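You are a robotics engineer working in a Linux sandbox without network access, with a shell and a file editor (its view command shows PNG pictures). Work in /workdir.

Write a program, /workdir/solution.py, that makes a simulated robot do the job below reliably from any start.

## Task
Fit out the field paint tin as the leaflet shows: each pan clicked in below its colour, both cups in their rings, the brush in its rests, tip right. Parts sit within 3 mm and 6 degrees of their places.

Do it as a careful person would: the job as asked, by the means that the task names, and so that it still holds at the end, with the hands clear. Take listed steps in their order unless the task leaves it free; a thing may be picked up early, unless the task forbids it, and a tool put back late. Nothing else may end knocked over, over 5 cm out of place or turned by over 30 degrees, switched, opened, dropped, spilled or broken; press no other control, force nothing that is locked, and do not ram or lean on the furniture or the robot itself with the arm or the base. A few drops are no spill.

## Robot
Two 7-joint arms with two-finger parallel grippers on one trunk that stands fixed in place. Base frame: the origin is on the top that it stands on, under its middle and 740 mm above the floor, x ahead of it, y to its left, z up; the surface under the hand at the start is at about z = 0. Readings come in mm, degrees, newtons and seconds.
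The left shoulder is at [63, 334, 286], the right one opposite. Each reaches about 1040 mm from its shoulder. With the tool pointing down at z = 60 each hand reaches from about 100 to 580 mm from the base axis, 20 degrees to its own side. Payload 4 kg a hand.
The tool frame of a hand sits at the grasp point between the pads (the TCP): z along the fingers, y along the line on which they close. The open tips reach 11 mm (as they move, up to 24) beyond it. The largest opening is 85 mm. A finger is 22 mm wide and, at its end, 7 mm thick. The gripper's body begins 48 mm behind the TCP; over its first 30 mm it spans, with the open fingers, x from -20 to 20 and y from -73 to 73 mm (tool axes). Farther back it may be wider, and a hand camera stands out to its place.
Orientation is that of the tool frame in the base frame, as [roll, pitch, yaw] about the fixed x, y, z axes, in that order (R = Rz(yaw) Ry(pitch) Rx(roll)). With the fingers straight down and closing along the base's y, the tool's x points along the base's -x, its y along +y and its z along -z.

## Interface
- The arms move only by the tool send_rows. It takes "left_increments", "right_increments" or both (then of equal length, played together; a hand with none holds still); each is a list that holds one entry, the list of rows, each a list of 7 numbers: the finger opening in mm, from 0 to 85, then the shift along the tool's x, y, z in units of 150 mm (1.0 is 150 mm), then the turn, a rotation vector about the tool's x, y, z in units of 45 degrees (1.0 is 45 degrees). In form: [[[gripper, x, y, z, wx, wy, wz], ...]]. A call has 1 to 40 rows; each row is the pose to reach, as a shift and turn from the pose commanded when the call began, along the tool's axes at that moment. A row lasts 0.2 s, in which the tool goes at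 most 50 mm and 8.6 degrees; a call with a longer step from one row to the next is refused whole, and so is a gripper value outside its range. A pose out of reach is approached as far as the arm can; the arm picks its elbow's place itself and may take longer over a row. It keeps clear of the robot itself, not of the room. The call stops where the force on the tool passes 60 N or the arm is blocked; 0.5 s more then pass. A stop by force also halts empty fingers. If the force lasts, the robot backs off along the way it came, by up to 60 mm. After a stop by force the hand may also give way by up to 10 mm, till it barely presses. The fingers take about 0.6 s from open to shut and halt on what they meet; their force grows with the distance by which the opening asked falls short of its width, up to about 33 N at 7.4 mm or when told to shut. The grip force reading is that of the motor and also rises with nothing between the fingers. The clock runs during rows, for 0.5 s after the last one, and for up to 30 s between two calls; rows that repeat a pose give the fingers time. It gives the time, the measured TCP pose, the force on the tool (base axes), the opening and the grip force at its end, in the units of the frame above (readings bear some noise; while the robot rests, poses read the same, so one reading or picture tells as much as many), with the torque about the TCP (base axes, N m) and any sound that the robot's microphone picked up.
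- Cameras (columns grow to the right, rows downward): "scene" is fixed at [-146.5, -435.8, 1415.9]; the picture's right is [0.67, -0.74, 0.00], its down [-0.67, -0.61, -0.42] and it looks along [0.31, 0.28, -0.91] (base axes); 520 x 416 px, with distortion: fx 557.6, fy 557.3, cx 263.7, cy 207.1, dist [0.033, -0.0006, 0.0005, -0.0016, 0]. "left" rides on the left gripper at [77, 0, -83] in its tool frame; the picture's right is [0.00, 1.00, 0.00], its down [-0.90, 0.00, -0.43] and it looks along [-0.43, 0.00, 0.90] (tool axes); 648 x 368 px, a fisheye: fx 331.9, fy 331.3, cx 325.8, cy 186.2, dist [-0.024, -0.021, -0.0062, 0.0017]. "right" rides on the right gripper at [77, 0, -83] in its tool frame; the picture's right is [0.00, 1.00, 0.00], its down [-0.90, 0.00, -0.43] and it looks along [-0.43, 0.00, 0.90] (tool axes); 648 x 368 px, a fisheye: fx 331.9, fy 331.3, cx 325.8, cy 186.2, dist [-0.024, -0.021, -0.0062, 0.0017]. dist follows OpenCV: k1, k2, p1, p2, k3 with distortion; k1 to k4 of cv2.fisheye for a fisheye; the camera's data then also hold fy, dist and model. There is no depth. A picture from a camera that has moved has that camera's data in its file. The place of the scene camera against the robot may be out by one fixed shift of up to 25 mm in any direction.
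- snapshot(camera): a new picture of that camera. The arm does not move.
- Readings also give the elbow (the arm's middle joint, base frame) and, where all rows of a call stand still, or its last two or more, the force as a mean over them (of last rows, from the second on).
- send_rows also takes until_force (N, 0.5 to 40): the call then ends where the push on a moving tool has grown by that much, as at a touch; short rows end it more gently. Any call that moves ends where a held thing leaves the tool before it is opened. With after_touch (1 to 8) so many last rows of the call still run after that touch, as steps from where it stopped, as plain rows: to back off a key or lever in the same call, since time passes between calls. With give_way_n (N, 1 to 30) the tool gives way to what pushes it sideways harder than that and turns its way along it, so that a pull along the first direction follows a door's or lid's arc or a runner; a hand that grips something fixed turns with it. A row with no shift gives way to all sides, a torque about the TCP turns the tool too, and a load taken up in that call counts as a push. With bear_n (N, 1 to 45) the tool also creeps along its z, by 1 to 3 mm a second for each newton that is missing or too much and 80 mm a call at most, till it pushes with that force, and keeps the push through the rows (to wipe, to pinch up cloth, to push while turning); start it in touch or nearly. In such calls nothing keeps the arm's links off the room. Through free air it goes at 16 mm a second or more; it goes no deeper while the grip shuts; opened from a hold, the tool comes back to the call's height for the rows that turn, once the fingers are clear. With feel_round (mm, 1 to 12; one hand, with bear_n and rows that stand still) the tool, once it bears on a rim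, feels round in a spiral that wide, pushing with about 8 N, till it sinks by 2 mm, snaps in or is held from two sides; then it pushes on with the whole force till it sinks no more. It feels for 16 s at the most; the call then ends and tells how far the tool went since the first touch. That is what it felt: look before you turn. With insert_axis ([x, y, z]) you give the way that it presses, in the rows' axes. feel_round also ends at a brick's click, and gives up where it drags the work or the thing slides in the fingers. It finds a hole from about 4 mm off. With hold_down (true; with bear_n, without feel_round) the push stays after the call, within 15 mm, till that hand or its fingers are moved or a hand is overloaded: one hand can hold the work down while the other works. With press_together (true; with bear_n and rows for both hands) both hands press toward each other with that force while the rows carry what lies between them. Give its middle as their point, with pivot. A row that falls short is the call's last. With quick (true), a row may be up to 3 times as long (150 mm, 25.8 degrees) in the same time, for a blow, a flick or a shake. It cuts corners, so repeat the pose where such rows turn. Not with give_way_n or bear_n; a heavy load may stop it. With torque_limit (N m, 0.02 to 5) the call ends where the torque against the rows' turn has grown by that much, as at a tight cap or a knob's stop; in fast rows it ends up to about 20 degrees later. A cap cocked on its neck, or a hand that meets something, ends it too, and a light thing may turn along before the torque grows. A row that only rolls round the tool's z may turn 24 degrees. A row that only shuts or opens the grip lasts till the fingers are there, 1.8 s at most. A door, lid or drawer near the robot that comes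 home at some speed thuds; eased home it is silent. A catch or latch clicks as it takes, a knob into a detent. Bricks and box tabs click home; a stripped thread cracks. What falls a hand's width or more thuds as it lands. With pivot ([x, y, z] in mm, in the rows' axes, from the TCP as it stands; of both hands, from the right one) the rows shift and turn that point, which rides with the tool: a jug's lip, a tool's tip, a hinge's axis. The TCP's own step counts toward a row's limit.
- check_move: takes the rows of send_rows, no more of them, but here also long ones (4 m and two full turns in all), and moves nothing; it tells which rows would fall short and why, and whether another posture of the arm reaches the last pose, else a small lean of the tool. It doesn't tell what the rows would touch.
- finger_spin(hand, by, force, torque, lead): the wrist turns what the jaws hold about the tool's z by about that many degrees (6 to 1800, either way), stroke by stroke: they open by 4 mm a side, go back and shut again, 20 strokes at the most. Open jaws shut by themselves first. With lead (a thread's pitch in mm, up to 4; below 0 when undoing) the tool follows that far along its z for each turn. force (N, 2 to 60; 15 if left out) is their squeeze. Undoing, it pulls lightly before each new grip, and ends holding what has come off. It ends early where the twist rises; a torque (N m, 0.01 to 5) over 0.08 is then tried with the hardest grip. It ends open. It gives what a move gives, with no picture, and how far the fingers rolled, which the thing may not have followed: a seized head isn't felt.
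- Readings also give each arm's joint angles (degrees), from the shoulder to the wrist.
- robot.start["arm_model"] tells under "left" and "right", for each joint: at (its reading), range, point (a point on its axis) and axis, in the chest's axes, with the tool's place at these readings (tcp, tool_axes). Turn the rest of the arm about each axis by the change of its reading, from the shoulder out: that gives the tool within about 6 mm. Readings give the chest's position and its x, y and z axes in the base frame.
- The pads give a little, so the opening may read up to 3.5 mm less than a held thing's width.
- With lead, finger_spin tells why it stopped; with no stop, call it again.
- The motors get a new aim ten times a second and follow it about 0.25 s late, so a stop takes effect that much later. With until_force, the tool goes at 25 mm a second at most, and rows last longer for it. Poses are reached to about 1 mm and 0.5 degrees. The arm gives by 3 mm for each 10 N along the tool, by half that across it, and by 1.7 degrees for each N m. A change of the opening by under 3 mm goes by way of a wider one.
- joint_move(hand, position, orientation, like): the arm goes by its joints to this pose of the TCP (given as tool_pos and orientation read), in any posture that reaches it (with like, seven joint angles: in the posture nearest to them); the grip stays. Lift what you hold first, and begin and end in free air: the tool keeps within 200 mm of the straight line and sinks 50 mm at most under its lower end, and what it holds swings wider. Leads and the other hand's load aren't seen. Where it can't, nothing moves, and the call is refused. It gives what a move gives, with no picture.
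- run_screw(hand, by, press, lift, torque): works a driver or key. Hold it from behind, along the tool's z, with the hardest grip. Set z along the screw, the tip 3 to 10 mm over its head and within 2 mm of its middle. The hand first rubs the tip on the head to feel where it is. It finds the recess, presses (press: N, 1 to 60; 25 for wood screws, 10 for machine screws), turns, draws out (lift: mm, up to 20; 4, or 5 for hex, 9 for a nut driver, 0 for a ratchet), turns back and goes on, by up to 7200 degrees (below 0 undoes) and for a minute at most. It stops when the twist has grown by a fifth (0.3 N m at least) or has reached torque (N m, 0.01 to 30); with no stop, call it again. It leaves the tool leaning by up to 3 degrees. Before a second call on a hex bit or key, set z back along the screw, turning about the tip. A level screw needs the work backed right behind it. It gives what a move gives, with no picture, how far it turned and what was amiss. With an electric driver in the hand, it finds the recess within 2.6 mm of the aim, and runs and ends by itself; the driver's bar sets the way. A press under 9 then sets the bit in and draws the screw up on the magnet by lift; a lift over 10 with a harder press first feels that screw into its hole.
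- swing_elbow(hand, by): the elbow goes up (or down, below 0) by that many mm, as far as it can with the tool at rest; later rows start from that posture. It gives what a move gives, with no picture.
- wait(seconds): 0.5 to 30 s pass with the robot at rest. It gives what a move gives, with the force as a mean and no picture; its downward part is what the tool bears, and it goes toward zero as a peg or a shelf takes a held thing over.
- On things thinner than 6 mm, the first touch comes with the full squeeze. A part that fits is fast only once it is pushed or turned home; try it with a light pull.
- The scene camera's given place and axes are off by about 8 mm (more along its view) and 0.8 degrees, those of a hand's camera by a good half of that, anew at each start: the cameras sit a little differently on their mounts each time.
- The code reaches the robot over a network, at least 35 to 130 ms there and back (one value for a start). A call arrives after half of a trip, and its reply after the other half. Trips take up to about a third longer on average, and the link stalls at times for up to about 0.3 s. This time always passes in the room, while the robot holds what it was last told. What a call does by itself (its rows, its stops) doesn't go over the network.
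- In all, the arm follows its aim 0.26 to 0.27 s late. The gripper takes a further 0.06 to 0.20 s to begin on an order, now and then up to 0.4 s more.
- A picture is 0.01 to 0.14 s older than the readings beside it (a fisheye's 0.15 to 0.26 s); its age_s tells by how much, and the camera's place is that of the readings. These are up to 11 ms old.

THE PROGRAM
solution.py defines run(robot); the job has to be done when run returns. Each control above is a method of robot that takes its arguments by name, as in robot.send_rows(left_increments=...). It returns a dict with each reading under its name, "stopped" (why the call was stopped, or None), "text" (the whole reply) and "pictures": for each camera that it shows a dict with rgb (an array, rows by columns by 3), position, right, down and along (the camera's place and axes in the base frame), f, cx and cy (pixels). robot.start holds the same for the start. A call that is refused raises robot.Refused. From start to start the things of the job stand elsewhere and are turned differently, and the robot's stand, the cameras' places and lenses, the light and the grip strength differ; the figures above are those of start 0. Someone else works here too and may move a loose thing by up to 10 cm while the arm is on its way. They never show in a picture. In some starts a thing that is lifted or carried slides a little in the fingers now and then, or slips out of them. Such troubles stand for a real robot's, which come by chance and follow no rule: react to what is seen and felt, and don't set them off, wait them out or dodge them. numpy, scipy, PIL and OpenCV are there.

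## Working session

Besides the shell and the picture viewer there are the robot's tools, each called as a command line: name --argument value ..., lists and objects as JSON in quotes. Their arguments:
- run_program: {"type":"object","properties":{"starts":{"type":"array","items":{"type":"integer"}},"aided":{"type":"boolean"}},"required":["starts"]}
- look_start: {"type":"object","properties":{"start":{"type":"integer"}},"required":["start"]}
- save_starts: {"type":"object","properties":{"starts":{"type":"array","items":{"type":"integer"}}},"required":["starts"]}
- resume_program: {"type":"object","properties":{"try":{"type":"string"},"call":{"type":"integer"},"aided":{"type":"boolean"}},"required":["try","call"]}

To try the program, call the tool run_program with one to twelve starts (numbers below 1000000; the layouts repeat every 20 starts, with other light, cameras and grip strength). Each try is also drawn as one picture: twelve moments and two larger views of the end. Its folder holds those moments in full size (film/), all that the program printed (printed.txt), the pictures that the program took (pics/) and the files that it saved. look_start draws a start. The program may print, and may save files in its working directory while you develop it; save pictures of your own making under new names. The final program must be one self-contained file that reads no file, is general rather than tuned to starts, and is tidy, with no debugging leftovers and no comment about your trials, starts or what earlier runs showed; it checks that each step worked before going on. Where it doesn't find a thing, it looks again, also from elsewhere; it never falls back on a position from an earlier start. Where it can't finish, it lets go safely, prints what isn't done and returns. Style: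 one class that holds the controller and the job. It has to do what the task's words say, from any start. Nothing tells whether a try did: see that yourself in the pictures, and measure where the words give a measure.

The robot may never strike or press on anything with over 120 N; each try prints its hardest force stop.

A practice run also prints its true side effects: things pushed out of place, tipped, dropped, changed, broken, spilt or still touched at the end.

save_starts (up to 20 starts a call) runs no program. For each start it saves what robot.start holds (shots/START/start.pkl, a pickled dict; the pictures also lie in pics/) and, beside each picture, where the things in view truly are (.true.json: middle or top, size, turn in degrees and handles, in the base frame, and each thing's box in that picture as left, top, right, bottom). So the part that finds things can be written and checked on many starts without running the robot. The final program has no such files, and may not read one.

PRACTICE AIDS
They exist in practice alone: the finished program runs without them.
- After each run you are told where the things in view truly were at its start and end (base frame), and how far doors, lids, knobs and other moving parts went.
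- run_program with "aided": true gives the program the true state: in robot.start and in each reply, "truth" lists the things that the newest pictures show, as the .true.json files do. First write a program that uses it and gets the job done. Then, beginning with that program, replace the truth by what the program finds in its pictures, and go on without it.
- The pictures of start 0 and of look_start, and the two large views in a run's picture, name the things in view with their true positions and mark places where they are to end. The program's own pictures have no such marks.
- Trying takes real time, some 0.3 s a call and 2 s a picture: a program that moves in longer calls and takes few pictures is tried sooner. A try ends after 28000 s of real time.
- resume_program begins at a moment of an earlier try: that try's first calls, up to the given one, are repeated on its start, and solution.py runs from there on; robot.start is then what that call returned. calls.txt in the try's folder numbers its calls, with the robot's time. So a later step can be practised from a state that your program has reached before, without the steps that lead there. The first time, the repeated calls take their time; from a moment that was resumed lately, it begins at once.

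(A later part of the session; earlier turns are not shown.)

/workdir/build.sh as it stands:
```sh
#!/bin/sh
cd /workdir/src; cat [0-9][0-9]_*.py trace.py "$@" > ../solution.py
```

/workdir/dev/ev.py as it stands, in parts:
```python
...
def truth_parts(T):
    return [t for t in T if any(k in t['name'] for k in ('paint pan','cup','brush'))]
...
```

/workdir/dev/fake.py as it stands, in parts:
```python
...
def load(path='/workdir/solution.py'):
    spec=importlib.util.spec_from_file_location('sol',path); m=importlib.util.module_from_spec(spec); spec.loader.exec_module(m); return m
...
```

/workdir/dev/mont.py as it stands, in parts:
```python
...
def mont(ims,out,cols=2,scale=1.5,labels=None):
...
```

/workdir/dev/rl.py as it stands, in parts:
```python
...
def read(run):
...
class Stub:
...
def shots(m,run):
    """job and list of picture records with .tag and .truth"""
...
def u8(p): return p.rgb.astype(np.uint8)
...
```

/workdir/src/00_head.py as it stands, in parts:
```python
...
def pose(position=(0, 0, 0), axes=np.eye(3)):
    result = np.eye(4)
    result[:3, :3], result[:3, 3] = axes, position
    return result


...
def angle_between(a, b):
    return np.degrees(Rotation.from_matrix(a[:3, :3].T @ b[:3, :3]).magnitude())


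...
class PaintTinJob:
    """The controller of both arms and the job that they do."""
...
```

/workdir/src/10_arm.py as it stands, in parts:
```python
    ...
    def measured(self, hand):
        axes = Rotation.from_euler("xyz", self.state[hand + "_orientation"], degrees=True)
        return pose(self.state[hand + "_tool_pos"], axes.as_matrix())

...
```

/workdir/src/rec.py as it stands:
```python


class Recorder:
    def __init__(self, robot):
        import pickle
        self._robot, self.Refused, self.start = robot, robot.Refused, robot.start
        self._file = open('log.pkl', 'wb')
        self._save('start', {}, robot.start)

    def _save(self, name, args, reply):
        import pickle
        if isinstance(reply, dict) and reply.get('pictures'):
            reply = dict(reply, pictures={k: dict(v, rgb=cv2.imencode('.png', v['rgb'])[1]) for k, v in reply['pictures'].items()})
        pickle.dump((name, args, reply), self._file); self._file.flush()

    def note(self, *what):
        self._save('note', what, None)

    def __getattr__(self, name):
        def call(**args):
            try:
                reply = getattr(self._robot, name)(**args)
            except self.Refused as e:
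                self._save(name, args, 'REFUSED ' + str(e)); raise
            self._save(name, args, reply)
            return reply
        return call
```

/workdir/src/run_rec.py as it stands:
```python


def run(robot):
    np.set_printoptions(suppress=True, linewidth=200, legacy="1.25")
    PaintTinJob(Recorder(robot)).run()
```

```bash
cd /workdir; cat dev/fake.py dev/mont.py; cat > dev/t_hold.py <<'EOF'
from ev import *
m=load()
j,P=shots(m,112)
H=[p for p in P if 8<p.opening<39 and p.tool[2,3]>55]
print(len(P),len(H))
import pickle
pickle.dump(P,open('/tmp/P112.pkl','wb'))
for p in H[:60]:
    T=p.truth
    if not T: print(p.call,'no truth'); continue
    ts=truth_parts(T)
    t=min(ts,key=lambda t:np.linalg.norm(t['centre']-p.tool[:3,3])) if ts else None
    print(p.call,p.hand,round(p.opening,1),t and t['name'],t and (p.tool[:3,:3].T@(t['centre']-p.tool[:3,3])).round(1),t and t['tilt'])
EOF
./build.sh rec.py run_rec.py; cd dev; python t_hold.py | tail -62
```

```text
"""Kinematic stand-in for the robot: moves exactly, no physics, blank pictures."""
import pickle,numpy as np,sys,importlib.util
from scipy.spatial.transform import Rotation as R
def load(path='/workdir/solution.py'):
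    spec=importlib.util.spec_from_file_location('sol',path); m=importlib.util.module_from_spec(spec); spec.loader.exec_module(m); return m
class Refused(Exception): pass
class Fake:
    Refused=Refused
    def __init__(s,m,layout):
        s.m=m; s.start=pickle.load(open(f'/workdir/shots/{layout}/start.pkl','rb'))
        s.start['truth']=[t for t in pickle.load(open('/workdir/dev/layouts.pkl','rb'))[layout].values()]
        s.st=dict(s.start); s.j=m.PaintTinJob(s); s.calls=0
    def put(s,h,T,q):
        s.st=dict(s.st); s.st[h+'_tool_pos']=T[:3,3].tolist(); s.st[h+'_orientation']=R.from_matrix(T[:3,:3]).as_euler('xyz',degrees=True).tolist(); s.st[h+'_joint angles']=list(q); s.st['text']=''; s.j.state=s.st; s.calls+=1
        return s.st
    def joint_move(s,hand,position,orientation,like):
        T=s.m.pose(position,R.from_euler('xyz',orientation,degrees=True).as_matrix())
        dt=np.abs(np.array(like)-s.st[hand+'_joint angles']).max()/21+1
        r=s.put(hand,T,like); r['time_s']+=dt; return r
    def send_rows(s,**k):
        h='left' if 'left_increments' in k else 'right'; rows=k[h+'_increments'][0]; r=np.array(rows[-1])
        T=s.j.measured(h)@s.m.pose(r[1:4]*150,R.from_rotvec(r[4:]*45,degrees=True).as_matrix())
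        q=s.j.solve_posture(h,T,s.st[h+'_joint angles'][2]*s.j.arms[h].signs[2])
        o=s.put(h,T,q); o[h+'_opening']=r[0]; o['time_s']+=.2*len(rows)+.6; return o
    def check_move(s,**k): return {'text':'every row is in reach'}
    def snapshot(s,camera): return {'pictures':{camera:s.start['pictures'][camera]},'truth':[]}
if __name__=='__main__':
    import os; os.chdir('/tmp'); m=load()
    for l in sys.argv[1:]:
        print('=====',l); m.run(Fake(m,int(l)))
import sys,pickle,numpy as np,cv2
def mont(ims,out,cols=2,scale=1.5,labels=None):
    ims=[cv2.resize(i,None,fx=scale,fy=scale,interpolation=cv2.INTER_CUBIC) for i in ims]
    H=max(i.shape[0] for i in ims);W=max(i.shape[1] for i in ims)
    rows=(len(ims)+cols-1)//cols
    o=np.zeros((rows*H,cols*W,3),np.uint8)
    for k,i in enumerate(ims):
        i=i.copy()
        if labels: cv2.putText(i,str(labels[k]),(5,18),0,0.55,(255,0,0),2)
        o[k//cols*H:k//cols*H+i.shape[0],k%cols*W:k%cols*W+i.shape[1]]=i
    cv2.imwrite(out,o[...,::-1])
def load(f):
    if f.endswith('.pkl'): return pickle.load(open(f,'rb'))['rgb']
    return cv2.imread(f)[...,::-1].copy()
if __name__=='__main__':
    out,cols,scale,flip=sys.argv[1],int(sys.argv[2]),float(sys.argv[3]),int(sys.argv[4])
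    ims=[load(f) for f in sys.argv[5:]]
    if flip: ims=[i[::-1,::-1].copy() for i in ims]
    mont(ims,out,cols,scale,[f.split('/')[-1] for f in sys.argv[5:]])
228 67
70 left 36.1 yellow paint pan [ 0.3  0.1 23.5] 0
91 left 36.0 yellow paint pan [ 0.6  0.1 24.2] 0
111 left 36.0 yellow paint pan [-0.5 -0.1 23.4] 0
131 left 36.2 yellow paint pan [-0.4 -0.  23. ] 0
149 right 36.0 orange paint pan [-1.8 -0.2 26.7] 1
166 left 36.2 red paint pan [-0.8  0.1 25.7] 4
185 left 36.3 red paint pan [-0.1 -0.3 23.3] 0
203 left 36.2 red paint pan [-0.7  0.2 23.6] 0
222 left 36.2 red paint pan [ 0.1 -0.2 27.2] 0
240 left 35.8 red paint pan [-1.1  0.2 23.8] 1
259 left 36.0 red paint pan [-0.6  0.2 27.4] 0
277 left 35.8 red paint pan [ 0.3  0.2 23.5] 0
296 left 36.1 red paint pan [-0.   0.5 24.3] 0
314 left 35.9 red paint pan [-0.2  0.3 23.8] 1
332 left 36.0 red paint pan [-0.4  0.2 24.5] 0
350 left 35.9 red paint pan [-0.6 -0.1 23.1] 0
368 left 36.2 red paint pan [-0.2 -0.1 26.5] 0
386 left 36.0 red paint pan [-0.6 -0.3 23.6] 0
409 left 35.8 red paint pan [ 0.5 -0.4 24.7] 0
427 left 36.1 red paint pan [-0.1 -0.3 24.1] 0
446 left 36.0 pink paint pan [-1.1  0.1 24.1] 0
464 left 36.0 pink paint pan [-1.  -0.1 26. ] 0
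483 left 35.9 pink paint pan [ 0.5  0.3 23.6] 0
502 left 36.1 pink paint pan [-1.3  0.  23.7] 0
521 left 36.0 pink paint pan [-0.   0.1 25.4] 0
541 left 36.3 pink paint pan [-0.7  0.3 25.2] 0
560 left 35.8 pink paint pan [-0.3  0.2 24.8] 0
579 left 35.9 pink paint pan [-0.2 -0.2 23.2] 0
597 right 36.2 purple paint pan [ 0.6 -0.  23.9] 0
615 right 36.0 purple paint pan [-1.   0.  24.6] 1
633 right 35.9 purple paint pan [-0.6 -0.3 24. ] 1
652 right 36.0 purple paint pan [ 0.3  0.1 23.3] 0
670 right 36.0 purple paint pan [-1.4 -0.3 24.1] 0
688 right 36.4 purple paint pan [ 0.8  0.  27.3] 0
711 right 36.0 purple paint pan [ 0.2  0.3 23.9] 1
730 right 35.8 purple paint pan [-0.8 -0.1 25.2] 1
748 right 36.1 purple paint pan [-0.7  0.  22.5] 0
766 right 35.9 purple paint pan [-0.8 -0.2 24.2] 0
784 right 36.3 purple paint pan [ 0.7  0.1 23.4] 0
802 right 35.8 purple paint pan [ 0.4 -0.  26.5] 0
820 right 35.7 purple paint pan [-0.7 -0.2 23.6] 1
859 left 36.2 blue paint pan [-0.2  0.  24. ] 0
877 left 36.2 blue paint pan [-0.7  0.2 23.9] 0
895 left 36.1 blue paint pan [-0.2  0.1 23.4] 0
914 left 35.6 blue paint pan [ 0.1  0.  22.4] 0
933 left 35.9 blue paint pan [-0.1  0.4 26.2] 0
951 left 36.0 blue paint pan [-0.3 -0.  23.8] 0
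967 left 36.1 teal paint pan [ 0.5 -0.  24. ] 0
986 left 35.7 teal paint pan [-0.  -0.1 24.1] 0
1004 left 35.9 teal paint pan [ 0.8  0.6 24.3] 0
1022 left 35.9 teal paint pan [-0.2  0.2 24.4] 0
1040 left 36.0 teal paint pan [-0.1  0.2 26.2] 0
1063 left 35.9 teal paint pan [ 0.1  0.  23. ] 0
1081 left 36.1 teal paint pan [-0.6  0.  25.5] 0
1099 left 36.1 teal paint pan [-0.5 -0.2 23. ] 0
1117 left 35.9 teal paint pan [-0.3  0.3 23.9] 0
1135 left 35.7 teal paint pan [ 0.  -0.1 23.4] 0
1153 left 35.7 teal paint pan [-0.5 -0.5 24.9] 0
1171 left 35.9 teal paint pan [-0.6  0.4 24.4] 0
1189 left 36.2 teal paint pan [ 0.6 -0.4 25. ] 0
```

```bash
cd /workdir/dev; cat > t_hold2.py <<'EOF'
from ev import *
m=load()
L=read(112)
j,P=shots(m,112)
j.mount['right']=np.array([-2.61,-0.67,-4.58,-0.29,-0.08,-0.75]); j.mount['left']=np.array([-0.91,-0.14,-3.68,-0.19,-0.41,0.])
j.tin=m.pose((305,-130,0))
H=[p for p in P if 8<p.opening<42 and p.tool[2,3]>55]
print([(p.call,round(p.opening)) for p in H[-10:]])
ims=[];lab=[]
for p in [H[0],H[4],H[5],H[8],H[41]]+H[-4:]:
    t=min(truth_parts(p.truth),key=lambda t:np.linalg.norm(t['centre']-p.tool[:3,3]))
    print(t)
    im=cv2.resize(u8(p)[110:368,170:480],None,fx=2,fy=2,interpolation=cv2.INTER_CUBIC)
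    ims.append(im); lab.append(str(p.call))
mont(ims,'/workdir/view/a.png',3,1,lab)
EOF
python t_hold2.py
```

```text
[(1208, 36), (1227, 36), (1246, 36), (1263, 36), (1281, 36), (1297, 40), (1316, 39), (1334, 39), (1345, 27), (1353, 12)]
{'name': 'yellow paint pan', 'centre': [321.0, -26.0, 69.0], 'size': [22.0, 36.0, 14.0], 'yaw': -90.0, 'tilt': 0, 'foot_top_z': [62.0, 76.0]}
{'name': 'orange paint pan', 'centre': [321.0, -51.0, 66.0], 'size': [22.0, 36.0, 14.0], 'yaw': 90.0, 'tilt': 1, 'foot_top_z': [59.0, 73.0]}
{'name': 'red paint pan', 'centre': [321.0, -78.0, 67.0], 'size': [22.0, 36.0, 14.0], 'yaw': 90.0, 'tilt': 4, 'foot_top_z': [59.0, 74.0]}
{'name': 'red paint pan', 'centre': [321.0, -78.0, 66.0], 'size': [22.0, 36.0, 14.0], 'yaw': 90.0, 'tilt': 0, 'foot_top_z': [59.0, 73.0]}
{'name': 'blue paint pan', 'centre': [321.0, -156.0, 69.0], 'size': [22.0, 36.0, 14.0], 'yaw': 90.0, 'tilt': 0, 'foot_top_z': [62.0, 76.0]}
{'name': 'water cup', 'centre': [305.0, -288.0, 79.0], 'size': [40.0, 40.0, 34.0], 'yaw': -90.0, 'tilt': 0, 'foot_top_z': [62.0, 96.0]}
{'name': 'water cup', 'centre': [305.0, -288.0, 78.0], 'size': [40.0, 40.0, 34.0], 'yaw': -90.0, 'tilt': 0, 'foot_top_z': [61.0, 95.0]}
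{'name': 'pocket brush', 'centre': [349.0, -355.0, 30.0], 'size': [12.0, 12.0, 153.0], 'yaw': -90.0, 'tilt': 90, 'foot_top_z': [24.0, 36.0]}
{'name': 'pocket brush', 'centre': [271.0, -140.0, 67.0], 'size': [12.0, 12.0, 153.0], 'yaw': 180.0, 'tilt': 90, 'foot_top_z': [61.0, 73.0]}
```

View /workdir/view/a.png

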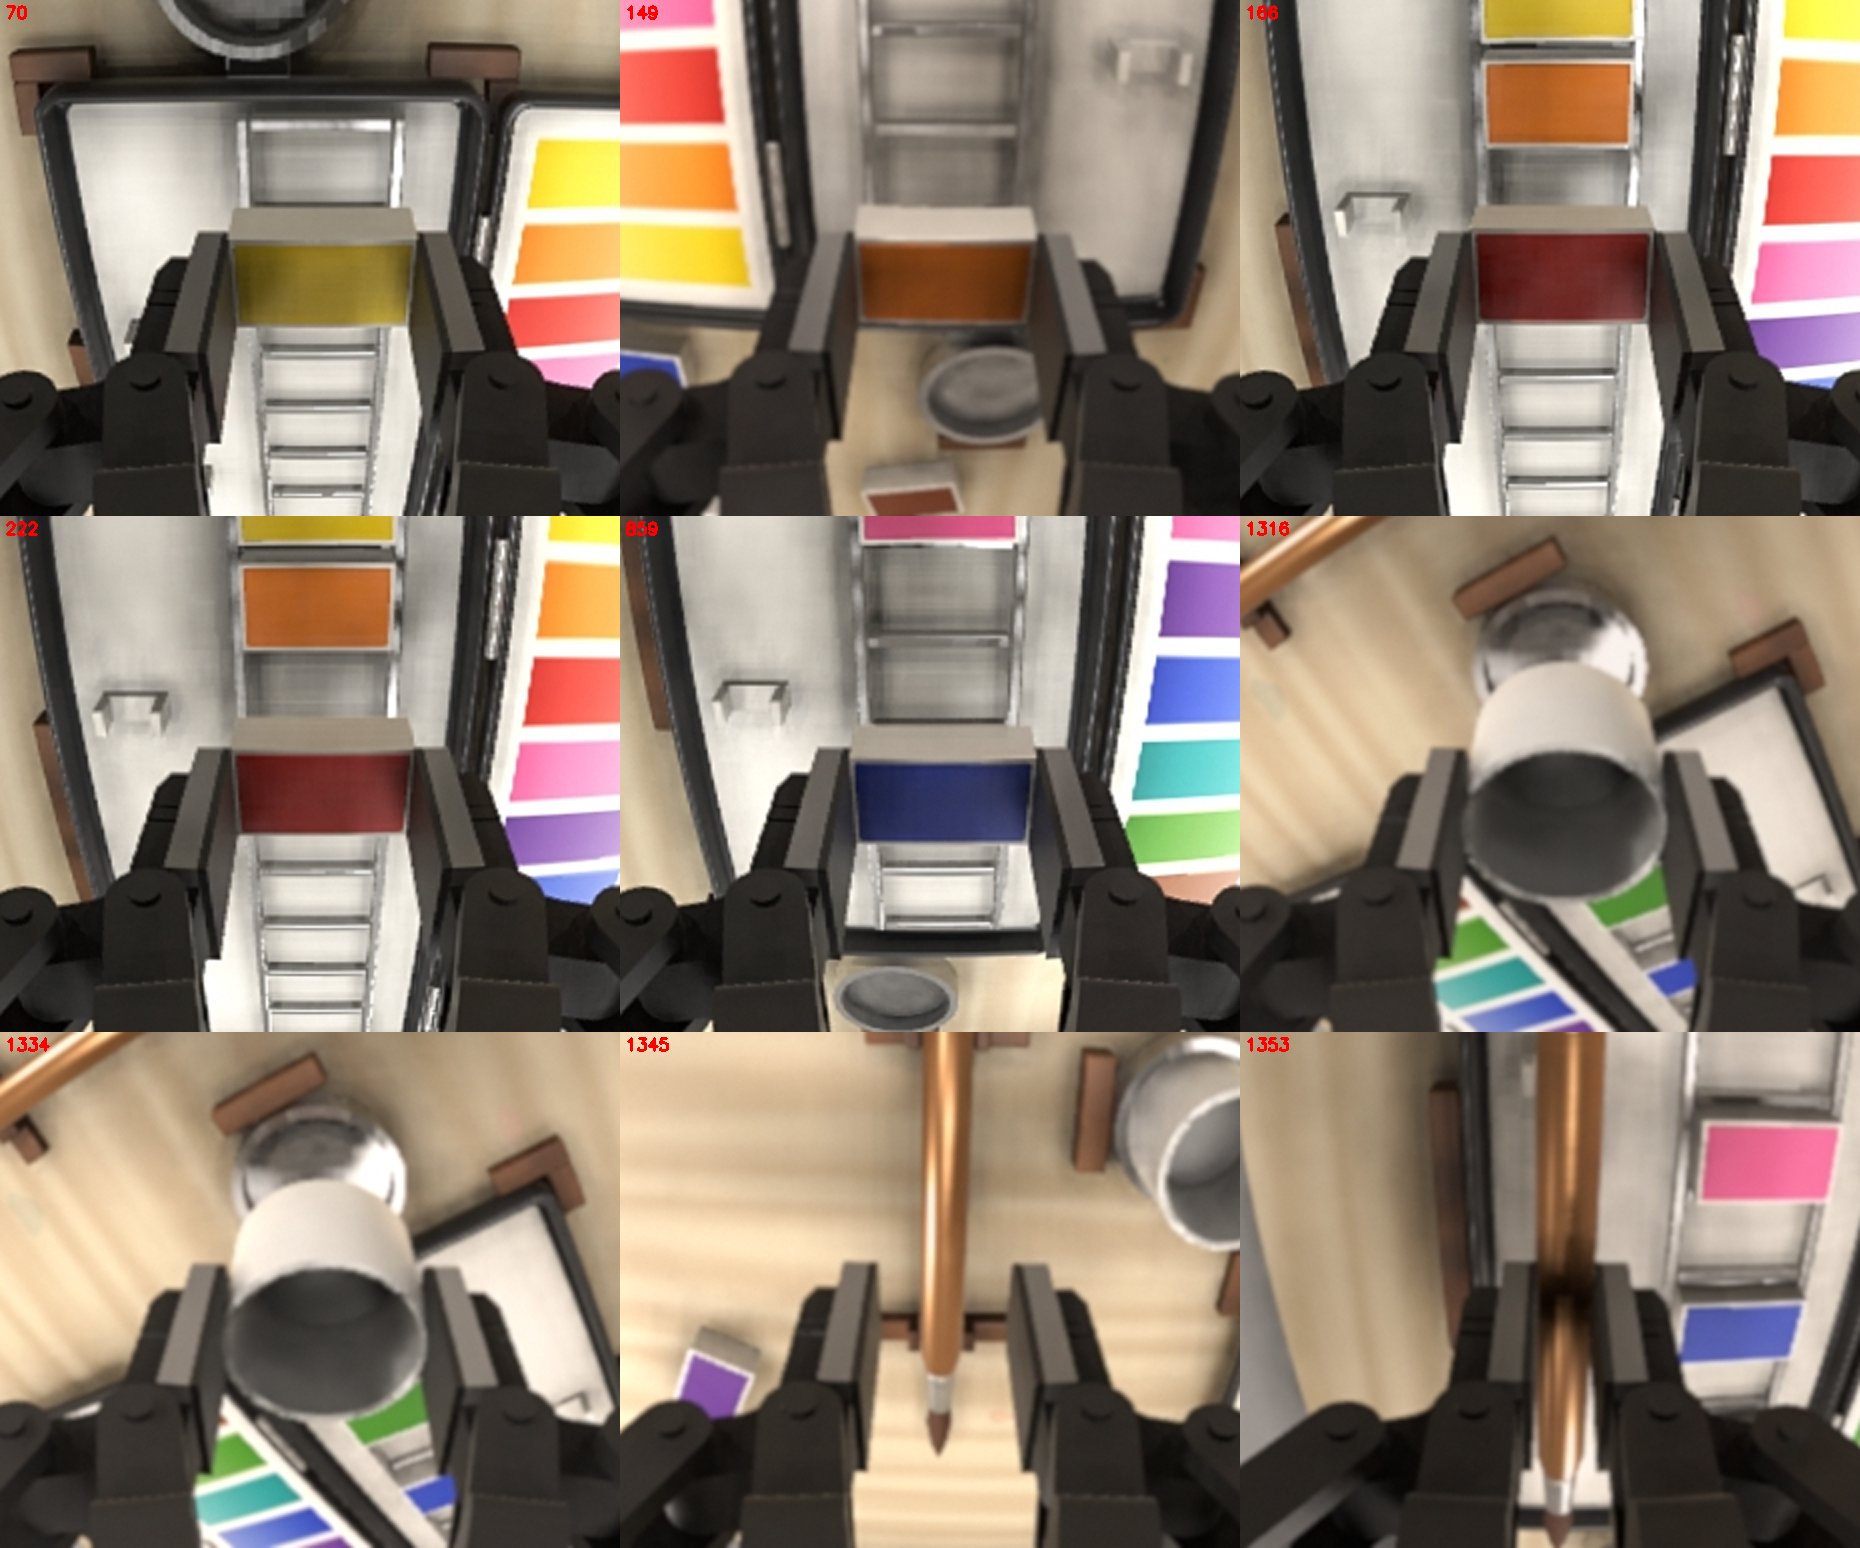

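```bash
cd /workdir; grep -n -B2 "^press" runs/008_start112/printed.txt | cut -c1-330 | sed "s/'head pan, tilt: [^']*', //"; tail -32 runs/008_start112/printed.txt | cut -c1-200; cd dev; python - <<'EOF'
from rl import *
L=read(112)
for n,a,r in L[::-1]:
    if isinstance(r,dict) and r.get('truth'):
        for t in r['truth']: print(t)
        break
EOF
```

```text
29-grip 0.62 [-1.14  0.15  1.02] [ 0.1 -3.  -0.2]
30-tin [-0.13 -0.05  0.  ] 0.0 29.7 0.98
31:press pan 1 -0.99 [-0.43 -0.77] [-0.4, 1.6, 5.2] None True ['heard: snap']
--
34-grip 0.67 [-1.8  -0.39  4.87] [-0.1  0.7 -0. ]
35-tin [-0.53  0.2  -0.02] 0.08 74.0 0.99
36:press pan 2 -1.87 [0.42 0.04] [1.1, 2.0, 2.3] None True ['heard: snap']
--
129-grip 0.61 [-1.34  0.06  0.3 ] [ 0.1 -4.1 -0.2]
130-tin [-0.93 -0.78 -0.01] 0.01 71.0 0.99
131:press pan 4 -0.25 [ 0.16 -0.37] [-0.3, 0.4, 5.4] None True ['heard: snap']
--
214-grip 0.62 [-0.36  0.08  0.98] [ 0.1 -2.4 -0.2]
215-tin [-0.78  0.41  0.  ] 0.01 79.0 0.99
216:press pan 6 -0.87 [ 0.24 -0.39] [-1.3, 0.0, 5.0] None True ['heard: snap']
--
282-grip 0.66 [-2.65 -0.08  3.3 ] [ 0.  -1.4 -0.2]
283-tin [-0.84  0.19 -0.01] 0.04 45.0 0.98
284:press pan 8 0.89 [-0.23  0.39] [0.6, -0.3, 10.8] None False ['head pan, tilt: [-18.9, 59.2]']
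--
291-grip 0.64 [-1.08  0.22  1.51] [ 0.1 -1.6 -0.1]
292-tin [-0.61  0.61 -0.01] 0.03 61.8 0.99
293:press pan 9 -1.37 [ 0.32 -1.03] [0.1, -0.7, 3.4] None True ['heard: snap']
--
296-grip 0.74 [-0.48  0.41  0.38] [ 0.2 -0.6  0. ]
297-tin [-0.54  0.4  -0.  ] 0.04 21.2 0.97
298:press left cup 1.55 [0.44 0.14] [-1.6, 2.8, 11.9] None False ['head pan, tilt: [-18.9, 59.2]']
299:press left cup 0.65 [-0.96  0.94] [1.8, -2.6, 6.1] None False ['the left tool went since the first touch: [-1.7, 0.1, -0.7]', 'head pan, tilt: [-18.9, 59.2]']
--
307-grip 0.7 [-0.54 -0.41  0.46] [-0.2 -1.1 -0. ]
308-tin [ 0.08 -1.08 -0.  ] 0.05 17.4 0.94
309:press right cup 3.03 [1.42 0.57] [0.6, 0.1, 14.3] None False ['head pan, tilt: [-18.9, 59.2]']
310:press right cup 1.44 [ 2.42 -1.93] [-6.4, 4.6, 8.2] None False ['the right tool went since the first touch: [1.6, -2.8, -1.4]', 'head pan, tilt: [-18.9, 59.2]']
--
313-grip 0.77 [-5.55  0.53  6.44] [ 0.  -0.8  0.1]
314-tin [ 0.18 -0.58 -0.01] 0.15 72.9 0.99
315:press brush -3.32 [-0.02  0.11] [1.1, 0.0, 0.5] None False ['head pan, tilt: [-18.9, 59.2]']
plan left cup 1983.8 left None [405.   99.4  35.3] [-0. -0.  1.] tool z [-0. -0. -1.] cost 6 54.00000000000001 [305.  28.  37.] [0. 0. 1.]
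confirm cup [-0.1 -0.   0. ] 0.6 24.3 0.89
grip 0.74 [-0.48  0.41  0.38] [ 0.2 -0.6  0. ]
tin [-0.54  0.4  -0.  ] 0.04 21.2 0.97
press left cup 1.55 [0.44 0.14] [-1.6, 2.8, 11.9] None False ['head pan, tilt: [-18.9, 59.2]']
press left cup 0.65 [-0.96  0.94] [1.8, -2.6, 6.1] None False ['the left tool went since the first touch: [-1.7, 0.1, -0.7]', 'head pan, tilt: [-18.9, 59.2]']
plan right cup 2026.1 right None [ 460.  -400.2   35.2] [0. 0. 1.] tool z [ 0.  0. -1.] cost 6 54.0 [ 305. -288.   37.] [0. 0. 1.]
confirm cup [ 0.5 -0.6  0. ] 0.1 21.2 0.83
grip 0.69 [ 1.35 -0.39 -1.23] [-0.3  1.1 -0. ]
tin [ 0.   -1.14 -0.  ] 0.05 18.1 0.95
confirm cup [1.5 1.  0. ] 0.1 21.5 0.84
plan right cup 2070.2 right None [ 326.5 -478.9   35.2] [0. 0. 1.] tool z [ 0.  0. -1.] cost 6 54.0 [ 305. -288.   37.] [0. 0. 1.]
confirm cup [-0.  -0.   0.1] 0.0 20.1 0.81
grip 0.7 [-0.54 -0.41  0.46] [-0.2 -1.1 -0. ]
tin [ 0.08 -1.08 -0.  ] 0.05 17.4 0.94
press right cup 3.03 [1.42 0.57] [0.6, 0.1, 14.3] None False ['head pan, tilt: [-18.9, 59.2]']
press right cup 1.44 [ 2.42 -1.93] [-6.4, 4.6, 8.2] None False ['the right tool went since the first touch: [1.6, -2.8, -1.4]', 'head pan, tilt: [-18.9, 59.2]']
plan brush 2110.8 right None [ 349.5 -355.4   30. ] [-0.  0.  1.] tool z [-0. -0. -1.] cost 0 26.00000000000002 [ 271. -141.   29.] [0. 0. 1.]
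confirm brush [ 0.5  0.  -0.2] 0.3 19.6 0.77
grip 0.77 [-5.55  0.53  6.44] [ 0.  -0.8  0.1]
tin [ 0.18 -0.58 -0.01] 0.15 72.9 0.99
press brush -3.32 [-0.02  0.11] [1.1, 0.0, 0.5] None False ['head pan, tilt: [-18.9, 59.2]']
inspect pan 1 [ 0.5 -0.3 -0.8] 1.2 0.82
inspect pan 2 [ 1.3 -0.9 -0.5] 0.2 0.87
inspect pan 4 [ 1.6 -0.  -0.3] 0.7 0.72
inspect pan 6 [ 1.8 -1.1 -0.3] 0.6 0.79
inspect pan 8 [ 2.2 -1.   0.8] 0.5 0.89
inspect pan 9 [ 1.8 -1.3 -0. ] 0.2 0.92
inspect left cup [ 0.6 -0.2  1.6] 0.4 0.93
inspect right cup [ 2.  -1.1  1.8] 0.5 0.89
inspect brush [0.2 0.8 1.7] 0.3 0.75
Not in place: pan 3, pan 5, pan 7.
{'name': 'water cup', 'centre': [304.0, 29.0, 39.0], 'size': [40.0, 40.0, 34.0], 'yaw': -89.0, 'tilt': 0, 'foot_top_z': [22.0, 56.0]}
{'name': 'water cup', 'centre': [306.0, -290.0, 39.0], 'size': [40.0, 40.0, 34.0], 'yaw': -89.0, 'tilt': 0, 'foot_top_z': [22.0, 56.0]}
{'name': 'pocket brush', 'centre': [271.0, -135.0, 31.0], 'size': [12.0, 12.0, 153.0], 'yaw': -180.0, 'tilt': 90, 'foot_top_z': [25.0, 37.0]}
{'name': 'yellow paint pan', 'centre': [321.0, -26.0, 29.0], 'size': [22.0, 36.0, 14.0], 'yaw': -89.0, 'tilt': 0, 'foot_top_z': [22.0, 36.0]}
{'name': 'orange paint pan', 'centre': [321.0, -52.0, 29.0], 'size': [22.0, 36.0, 14.0], 'yaw': 90.0, 'tilt': 0, 'foot_top_z': [22.0, 36.0]}
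{'name': 'red paint pan', 'centre': [304.0, 159.0, 25.0], 'size': [22.0, 36.0, 14.0], 'yaw': 120.0, 'tilt': 0, 'foot_top_z': [18.0, 32.0]}
{'name': 'pink paint pan', 'centre': [321.0, -104.0, 29.0], 'size': [22.0, 36.0, 14.0], 'yaw': -89.0, 'tilt': 0, 'foot_top_z': [22.0, 36.0]}
{'name': 'purple paint pan', 'centre': [400.0, -430.0, 25.0], 'size': [22.0, 36.0, 14.0], 'yaw': -115.0, 'tilt': 0, 'foot_top_z': [18.0, 32.0]}
{'name': 'blue paint pan', 'centre': [321.0, -156.0, 29.0], 'size': [22.0, 36.0, 14.0], 'yaw': 90.0, 'tilt': 0, 'foot_top_z': [22.0, 36.0]}
{'name': 'teal paint pan', 'centre': [404.0, 221.0, 25.0], 'size': [22.0, 36.0, 14.0], 'yaw': -60.0, 'tilt': 0, 'foot_top_z': [18.0, 32.0]}
{'name': 'green paint pan', 'centre': [322.0, -209.0, 30.0], 'size': [22.0, 36.0, 14.0], 'yaw': -90.0, 'tilt': 0, 'foot_top_z': [23.0, 37.0]}
{'name': 'brown paint pan', 'centre': [322.0, -234.0, 29.0], 'size': [22.0, 36.0, 14.0], 'yaw': 90.0, 'tilt': 0, 'foot_top_z': [22.0, 36.0]}
{'name': 'paint tin leaflet', 'centre': [630.0, 170.0, 133.0], 'size': [420.0, 193.0, 265.0], 'yaw': -90.0, 'tilt': 0, 'foot_top_z': [0.0, 265.0]}
{'name': 'blue painting shirt', 'centre': [633.0, -601.0, 38.0], 'corners': [[532.0, -605.0, 6.0], [607.0, -692.0, 22.0], [724.0, -626.0, 56.0], [607.0, -487.0, 10.0]], 'top_z': 118.0}
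{'name': 'washing basket', 'centre': [627.0, -590.0, 30.0], 'size': [236.0, 204.0, 60.0], 'yaw': -90.0, 'tilt': 0, 'foot_top_z': [0.0, 60.0]}
```

```bash
cd /workdir/dev; cat > t_err.py <<'EOF'
from rl import *
from scipy.spatial.transform import Rotation as R
m=load(); L=read(int(sys.argv[1])); j=m.PaintTinJob(Stub(L[0][2]))
aim=dict(j.aim); E=[];J=[]
for k,(n,a,r) in enumerate(L[1:],1):
    if not isinstance(r,dict) or 'left_tool_pos' not in r: continue
    j.state=r
    if n=='joint_move':
        h=a['hand']; aim[h]=m.pose(a['position'],R.from_euler('xyz',a['orientation'],degrees=True).as_matrix())
        J.append([*(j.measured(h)-aim[h])[:3,3],m.angle_between(j.measured(h),aim[h])])
    elif n=='send_rows':
        h='left' if 'left_increments' in a else 'right'; row=np.array(a[h+'_increments'][0][-1])
        aim[h]=aim[h]@m.pose(row[1:4]*150,R.from_rotvec(row[4:]*45,degrees=True).as_matrix())
        if not r['stopped'] and np.linalg.norm(r[h+'_force'])<2 and np.abs(row[1:4]).max()>.02 and 'bear_n' not in a:
            E.append([*(j.measured(h)-aim[h])[:3,3],m.angle_between(j.measured(h),aim[h]),aim[h][2,3]])
    if r.get('stopped') or 'bear_n' in a:
        aim[h]=j.measured(h); print(k,r['stopped'])
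E=np.array(E);J=np.array(J)
print('rows',len(E),E.mean(0),E.std(0),np.abs(E).max(0)); print('joint',len(J),J.mean(0),J.std(0),np.abs(J).max(0))
EOF
python t_err.py 112 | cut -c1-150 | sort -k2 | uniq -c -f1 | tail; ls ../start0/pics ../shots/0 ../shots/0/pics; ls ../runs
```

```text
      2 1301 None
      2 1041 stopped (left hand): the held thing left the tool; the commanded pose is now the measured one
      2 689 stopped (right hand): the held thing left the tool; the commanded pose is now the measured one
      1 1084 stopped in row 6 (left hand): the force on the tool changed by as much as was asked; the commanded pose now lies on the row's line, as far along 
      8 169 stopped in row 6 (left hand): the force on the tool changed by as much as was asked; the commanded pose now lies on the row's line, as far along a
      1 1319 stopped in row 6 (right hand): the force on the tool changed by as much as was asked; the commanded pose now lies on the row's line, as far along
     11 1007 stopped in row 7 (left hand): the force on the tool changed by as much as was asked; the commanded pose now lies on the row's line, as far along 
     15 115 stopped in row 7 (left hand): the force on the tool changed by as much as was asked; the commanded pose now lies on the row's line, as far along a
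      1 95 stopped in row 7 (left hand): the force on the tool changed by as much as was asked; the commanded pose now lies on the row's line, as far along as
     10 600 stopped in row 7 (right hand): the force on the tool changed by as much as was asked; the commanded pose now lies on the row's line, as far along 
../shots/0:
pics
start.pkl

../shots/0/pics:
000_left.json
000_left.png
000_left.true.json
000_right.json
000_right.png
000_right.true.json
000_scene.json
000_scene.png
000_scene.true.json

../start0/pics:
000_left.json
000_left.png
000_right.json
000_right.png
000_scene.json
000_scene.png
002_start14
003_start3
004_start5
005_start5
006_start3
007_start102
007_start107
007_start108
007_start113
007_start114
007_start119
008_start112
```

View /workdir/start0/pics/000_right.png

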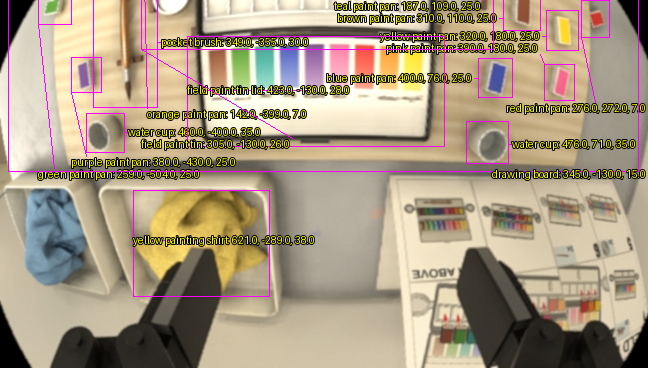

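```bash
cd /workdir; ls runs/008_start112 runs/008_start112/film view | head -70; cd dev; python t_err.py 112 | tail -2
```

```text
runs/008_start112:
calls.txt
film
film.png
log.pkl
pics
printed.txt
solution.py

runs/008_start112/film:
00_0s.png
01_67s.png
02_145s.png
03_203s.png
04_328s.png
05_504s.png
06_768s.png
07_1006s.png
08_1238s.png
09_1459s.png
10_1798s.png
11_2170s.png

view:
a.png
b.png
c.png
h14.png
h3.png
scenes0.png
scenes1.png
rows 356 [-0.04  0.03 -0.05  0.21 74.  ] [ 0.54  0.57  0.54  0.11 17.9 ] [  2.51   3.1    3.1    1.22 108.4 ]
joint 267 [ 0.09 -0.31 -0.07  0.45] [ 5.09 26.03  0.34  2.07] [ 75.24 313.6    0.91  25.89]
```

View /workdir/runs/008_start112/film.png

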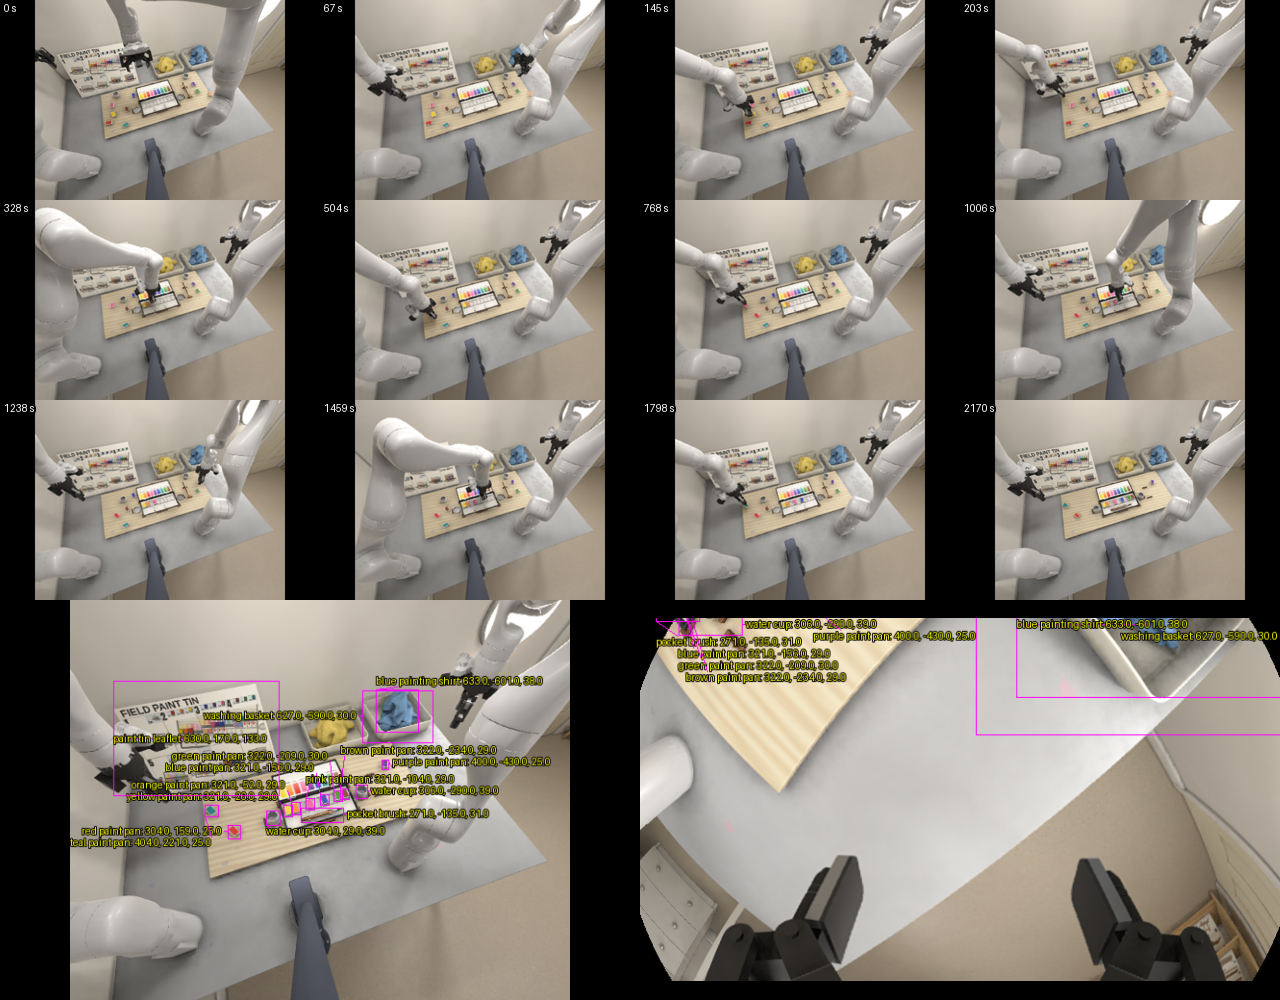

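```bash
cd /workdir/dev; cat > t_err2.py <<'EOF'
from rl import *
from scipy.spatial.transform import Rotation as R
m=load(); L=read(int(sys.argv[1])); j=m.PaintTinJob(Stub(L[0][2]))
aim=dict(j.aim); lo,hi=int(sys.argv[2]),int(sys.argv[3])
for k,(n,a,r) in enumerate(L[1:],1):
    if not isinstance(r,dict) or 'left_tool_pos' not in r: continue
    j.state=r; info=''
    if n=='joint_move':
        h=a['hand']; aim[h]=m.pose(a['position'],R.from_euler('xyz',a['orientation'],degrees=True).as_matrix())
    elif n=='send_rows':
        h='left' if 'left_increments' in a else 'right'; row=np.array(a[h+'_increments'][0][-1])
        aim[h]=aim[h]@m.pose(row[1:4]*150,R.from_rotvec(row[4:]*45,degrees=True).as_matrix()); info=(len(a[h+'_increments'][0]),row[0],{k:v for k,v in a.items() if 'incr' not in k})
    else: continue
    if lo<=k<=hi: print(k,n,h,aim[h][:3,3].round(1),(j.measured(h)-aim[h])[:3,3].round(2),round(m.angle_between(j.measured(h),aim[h]),2),r[h+'_force'],r[h+'_opening'],r['time_s'],info,(r['stopped'] or '')[:20],'SNAP' if 'snap' in r['text'] else '')
    if r.get('stopped') or 'bear_n' in a: aim[h]=j.measured(h)
EOF
python t_err2.py 112 118 158; ls ../runs/00[2-6]*/pics | head -60
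```

```text
118 send_rows left [464.7 219.7  89.8] [ 0.76  1.14 -0.4 ] 0.0 [0.2, -0.3, 0.4] 44.1 218.6 (1, np.float64(44.0), {})  
120 send_rows left [464.7 219.7  89.8] [0.76 1.24 0.8 ] 0.0 [0.5, 0.7, 0.5] 50.0 220.0 (2, np.float64(50.0), {})  
121 joint_move left [465.1 220.1  90.2] [-0.03 -0.43  0.24] 0.19 [-0.5, -0.9, -0.7] 50.0 220.9   
122 send_rows left [465.1 220.1  90.2] [ 0.07 -0.43  0.24] 0.19 [-0.1, 0.2, 0.9] 50.0 221.7 (1, np.float64(50.0), {})  
124 send_rows left [465.2 219.7  75.2] [ 0.01  0.27 -0.8 ] 0.19 [0.3, 0.1, -0.4] 50.0 223.1 (3, np.float64(50.0), {'until_force': 8})  
125 send_rows left [465.2 219.7  49.2] [-0.42  0.45 -0.6 ] 0.19 [-0.3, -0.2, -0.3] 50.0 224.9 (6, np.float64(50.0), {'until_force': 8})  
126 send_rows left [465.2 219.7  49.2] [ 0.08  0.25 -0.6 ] 0.29 [0.2, 0.5, -0.3] 36.2 226.8 (2, np.float64(0.0), {})  
127 send_rows left [465.2 219.7  92.4] [-0.22  0.05  0.03] 0.19 [0.1, 0.2, -0.2] 36.2 229.2 (9, np.float64(0.0), {'until_force': 15})  
128 joint_move left [414.6  86.5 102.3] [-0.13 -0.49 -0.15] 0.13 [-0.6, 0.1, -0.2] 36.2 230.8   
129 joint_move left [320.9 -25.5  92.3] [-0.24 -0.37 -0.43] 0.14 [0.1, -0.7, 0.9] 36.2 232.5   
130 send_rows left [320.9 -25.5  92.3] [ 0.06 -0.07 -0.33] 0.17 [-0.4, -0.1, 0.3] 36.2 233.3 (1, np.float64(0.0), {})  
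132 send_rows left [320.6 -25.7  60.6] [ 0.07 -0.27 -0.29] 0.17 [0.5, -0.4, -0.7] 36.2 235.7 (7, np.float64(0.0), {'until_force': 6})  
133 send_rows left [320.6 -25.7  50.1] [-0.43 -0.77  2.51] 0.36 [-0.4, 1.6, 5.2] 36.2 237.8 (8, np.float64(0.0), {'until_force': 16})  SNAP
134 send_rows left [320.2 -26.5  52.6] [ 0.  0. -0.] 0.26 [-0.6, 0.1, 1.1] 36.2 238.7 (1, np.float64(0.0), {})  
135 send_rows left [320.2 -26.5  52.6] [ 0.  0. -0.] 0.26 [-0.2, 0.5, -0.9] 43.8 239.9 (2, np.float64(44.0), {})  
136 send_rows left [320.2 -27.9  78.6] [0.74 0.47 0.34] 0.4 [-0.1, 0.7, -0.3] 43.8 241.1 (3, np.float64(44.0), {})  
137 send_rows left [320.2 -27.9  93.6] [ 0.14  0.17 -0.16] 0.26 [0.9, 0.5, 0.9] 43.8 242.1 (2, np.float64(44.0), {})  
138 send_rows right [ 370. -620.  230.] [-0.4  0.  -0.4] 0.32 [0.5, -0.2, -0.3] 50.0 243.7 (2, np.float64(50.0), {})  
139 joint_move left [370. 285. 230.] [-0.2 -0.1 -0.4] 0.37 [0.1, 0.3, 0.4] 43.8 253.6   
140 joint_move right [ 259.1 -506.8   90.1] [-0.24 -0.21  0.12] 0.16 [0.3, -0.9, 0.1] 50.3 263.1   
141 send_rows right [ 259.1 -506.8   90.1] [-0.24 -0.21  0.02] 0.16 [-0.9, 0.1, 0.0] 50.3 263.9 (1, np.float64(50.0), {})  
143 send_rows right [ 259.2 -507.6   75.1] [ 0.67  0.23 -0.37] 0.17 [-0.4, 0.6, -0.4] 50.0 265.5 (4, np.float64(50.0), {'until_force': 8})  
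144 send_rows right [ 259.3 -507.6   49.1] [-0.75 -0.15 -0.47] 0.17 [0.4, -0.7, -0.3] 50.0 267.3 (6, np.float64(50.0), {'until_force': 8})  
145 send_rows right [ 259.3 -507.6   49.1] [-0.75 -0.15 -0.27] 0.17 [0.8, -0.5, 0.0] 36.0 268.7 (2, np.float64(0.0), {})  
146 send_rows right [ 259.3 -507.6   92.7] [-0.25  0.05  0.22] 0.12 [0.2, 1.0, -0.1] 36.0 271.1 (9, np.float64(0.0), {'until_force': 15})  
147 joint_move right [320.9 -52.3  92.7] [-0.25 -0.27  0.04] 0.24 [-0.3, 0.1, -0.3] 36.0 275.9   
148 send_rows right [320.9 -52.3  92.7] [-0.15 -0.47  0.04] 0.24 [-1.0, -0.8, -0.5] 36.0 276.7 (1, np.float64(0.0), {})  
150 send_rows right [319.9 -54.2  64.7] [-0.58  0.14 -0.67] 0.28 [0.5, 0.3, -0.5] 36.0 278.7 (6, np.float64(0.0), {'until_force': 6})  
151 send_rows right [319.9 -54.2  54.2] [0.42 0.04 1.63] 0.16 [1.1, 2.0, 2.3] 36.0 281.1 (9, np.float64(0.0), {'until_force': 16})  SNAP
152 send_rows right [320.3 -54.2  55.8] [0. 0. 0.] 0.04 [0.5, 1.4, 1.2] 36.0 281.9 (1, np.float64(0.0), {})  
153 send_rows right [320.3 -54.2  55.8] [ 0.   0.  -0.1] 0.04 [0.3, -0.1, -0.1] 43.9 283.2 (2, np.float64(44.0), {})  
154 send_rows right [320.3 -54.5  96.8] [-0.56  1.2  -0.7 ] 0.18 [0.2, 1.1, -0.8] 43.9 284.7 (4, np.float64(44.0), {})  
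155 send_rows left [370. 285. 230.] [-0.2 -0.2 -0.5] 0.28 [-0.2, 0.1, 0.3] 50.1 286.0 (2, np.float64(50.00000000000001), {})  
156 joint_move right [ 370. -620.  230.] [-0.4 -0.1 -0.1] 0.37 [-0.7, 0.1, 1.1] 43.9 298.1   
157 joint_move left [275.6 213.4  90.3] [ 0.13 -0.39  0.04] 0.17 [0.8, -0.5, 0.2] 50.1 304.3   
158 send_rows left [275.6 213.4  90.3] [ 0.13 -0.19  0.14] 0.24 [0.3, 0.3, -0.1] 50.1 305.1 (1, np.float64(50.00000000000001), {})  
../runs/002_start14/pics:
000_left.json
000_left.png
000_right.json
000_right.png
000_scene.json
000_scene.png

../runs/003_start3/pics:
000_left.json
000_left.png
000_right.json
000_right.png
000_scene.json
000_scene.png
004_left.json
004_left.png
006_left.json
006_left.png
008_left.json
008_left.png
010_left.json
010_left.png
013_left.json
013_left.png
015_left.json
015_left.png
017_left.json
017_left.png
021_right.json
021_right.png
023_right.json
023_right.png
025_right.json
025_right.png
028_right.json
028_right.png
030_right.json
030_right.png
032_right.json
032_right.png
034_right.json
034_right.png
037_right.json
037_right.png
039_right.json
039_right.png
042_right.json
042_right.png
044_right.json
044_right.png
045_scene.json
045_scene.png

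../runs/004_start5/pics:
000_left.json
000_left.png
000_right.json
000_right.png
000_scene.json
```

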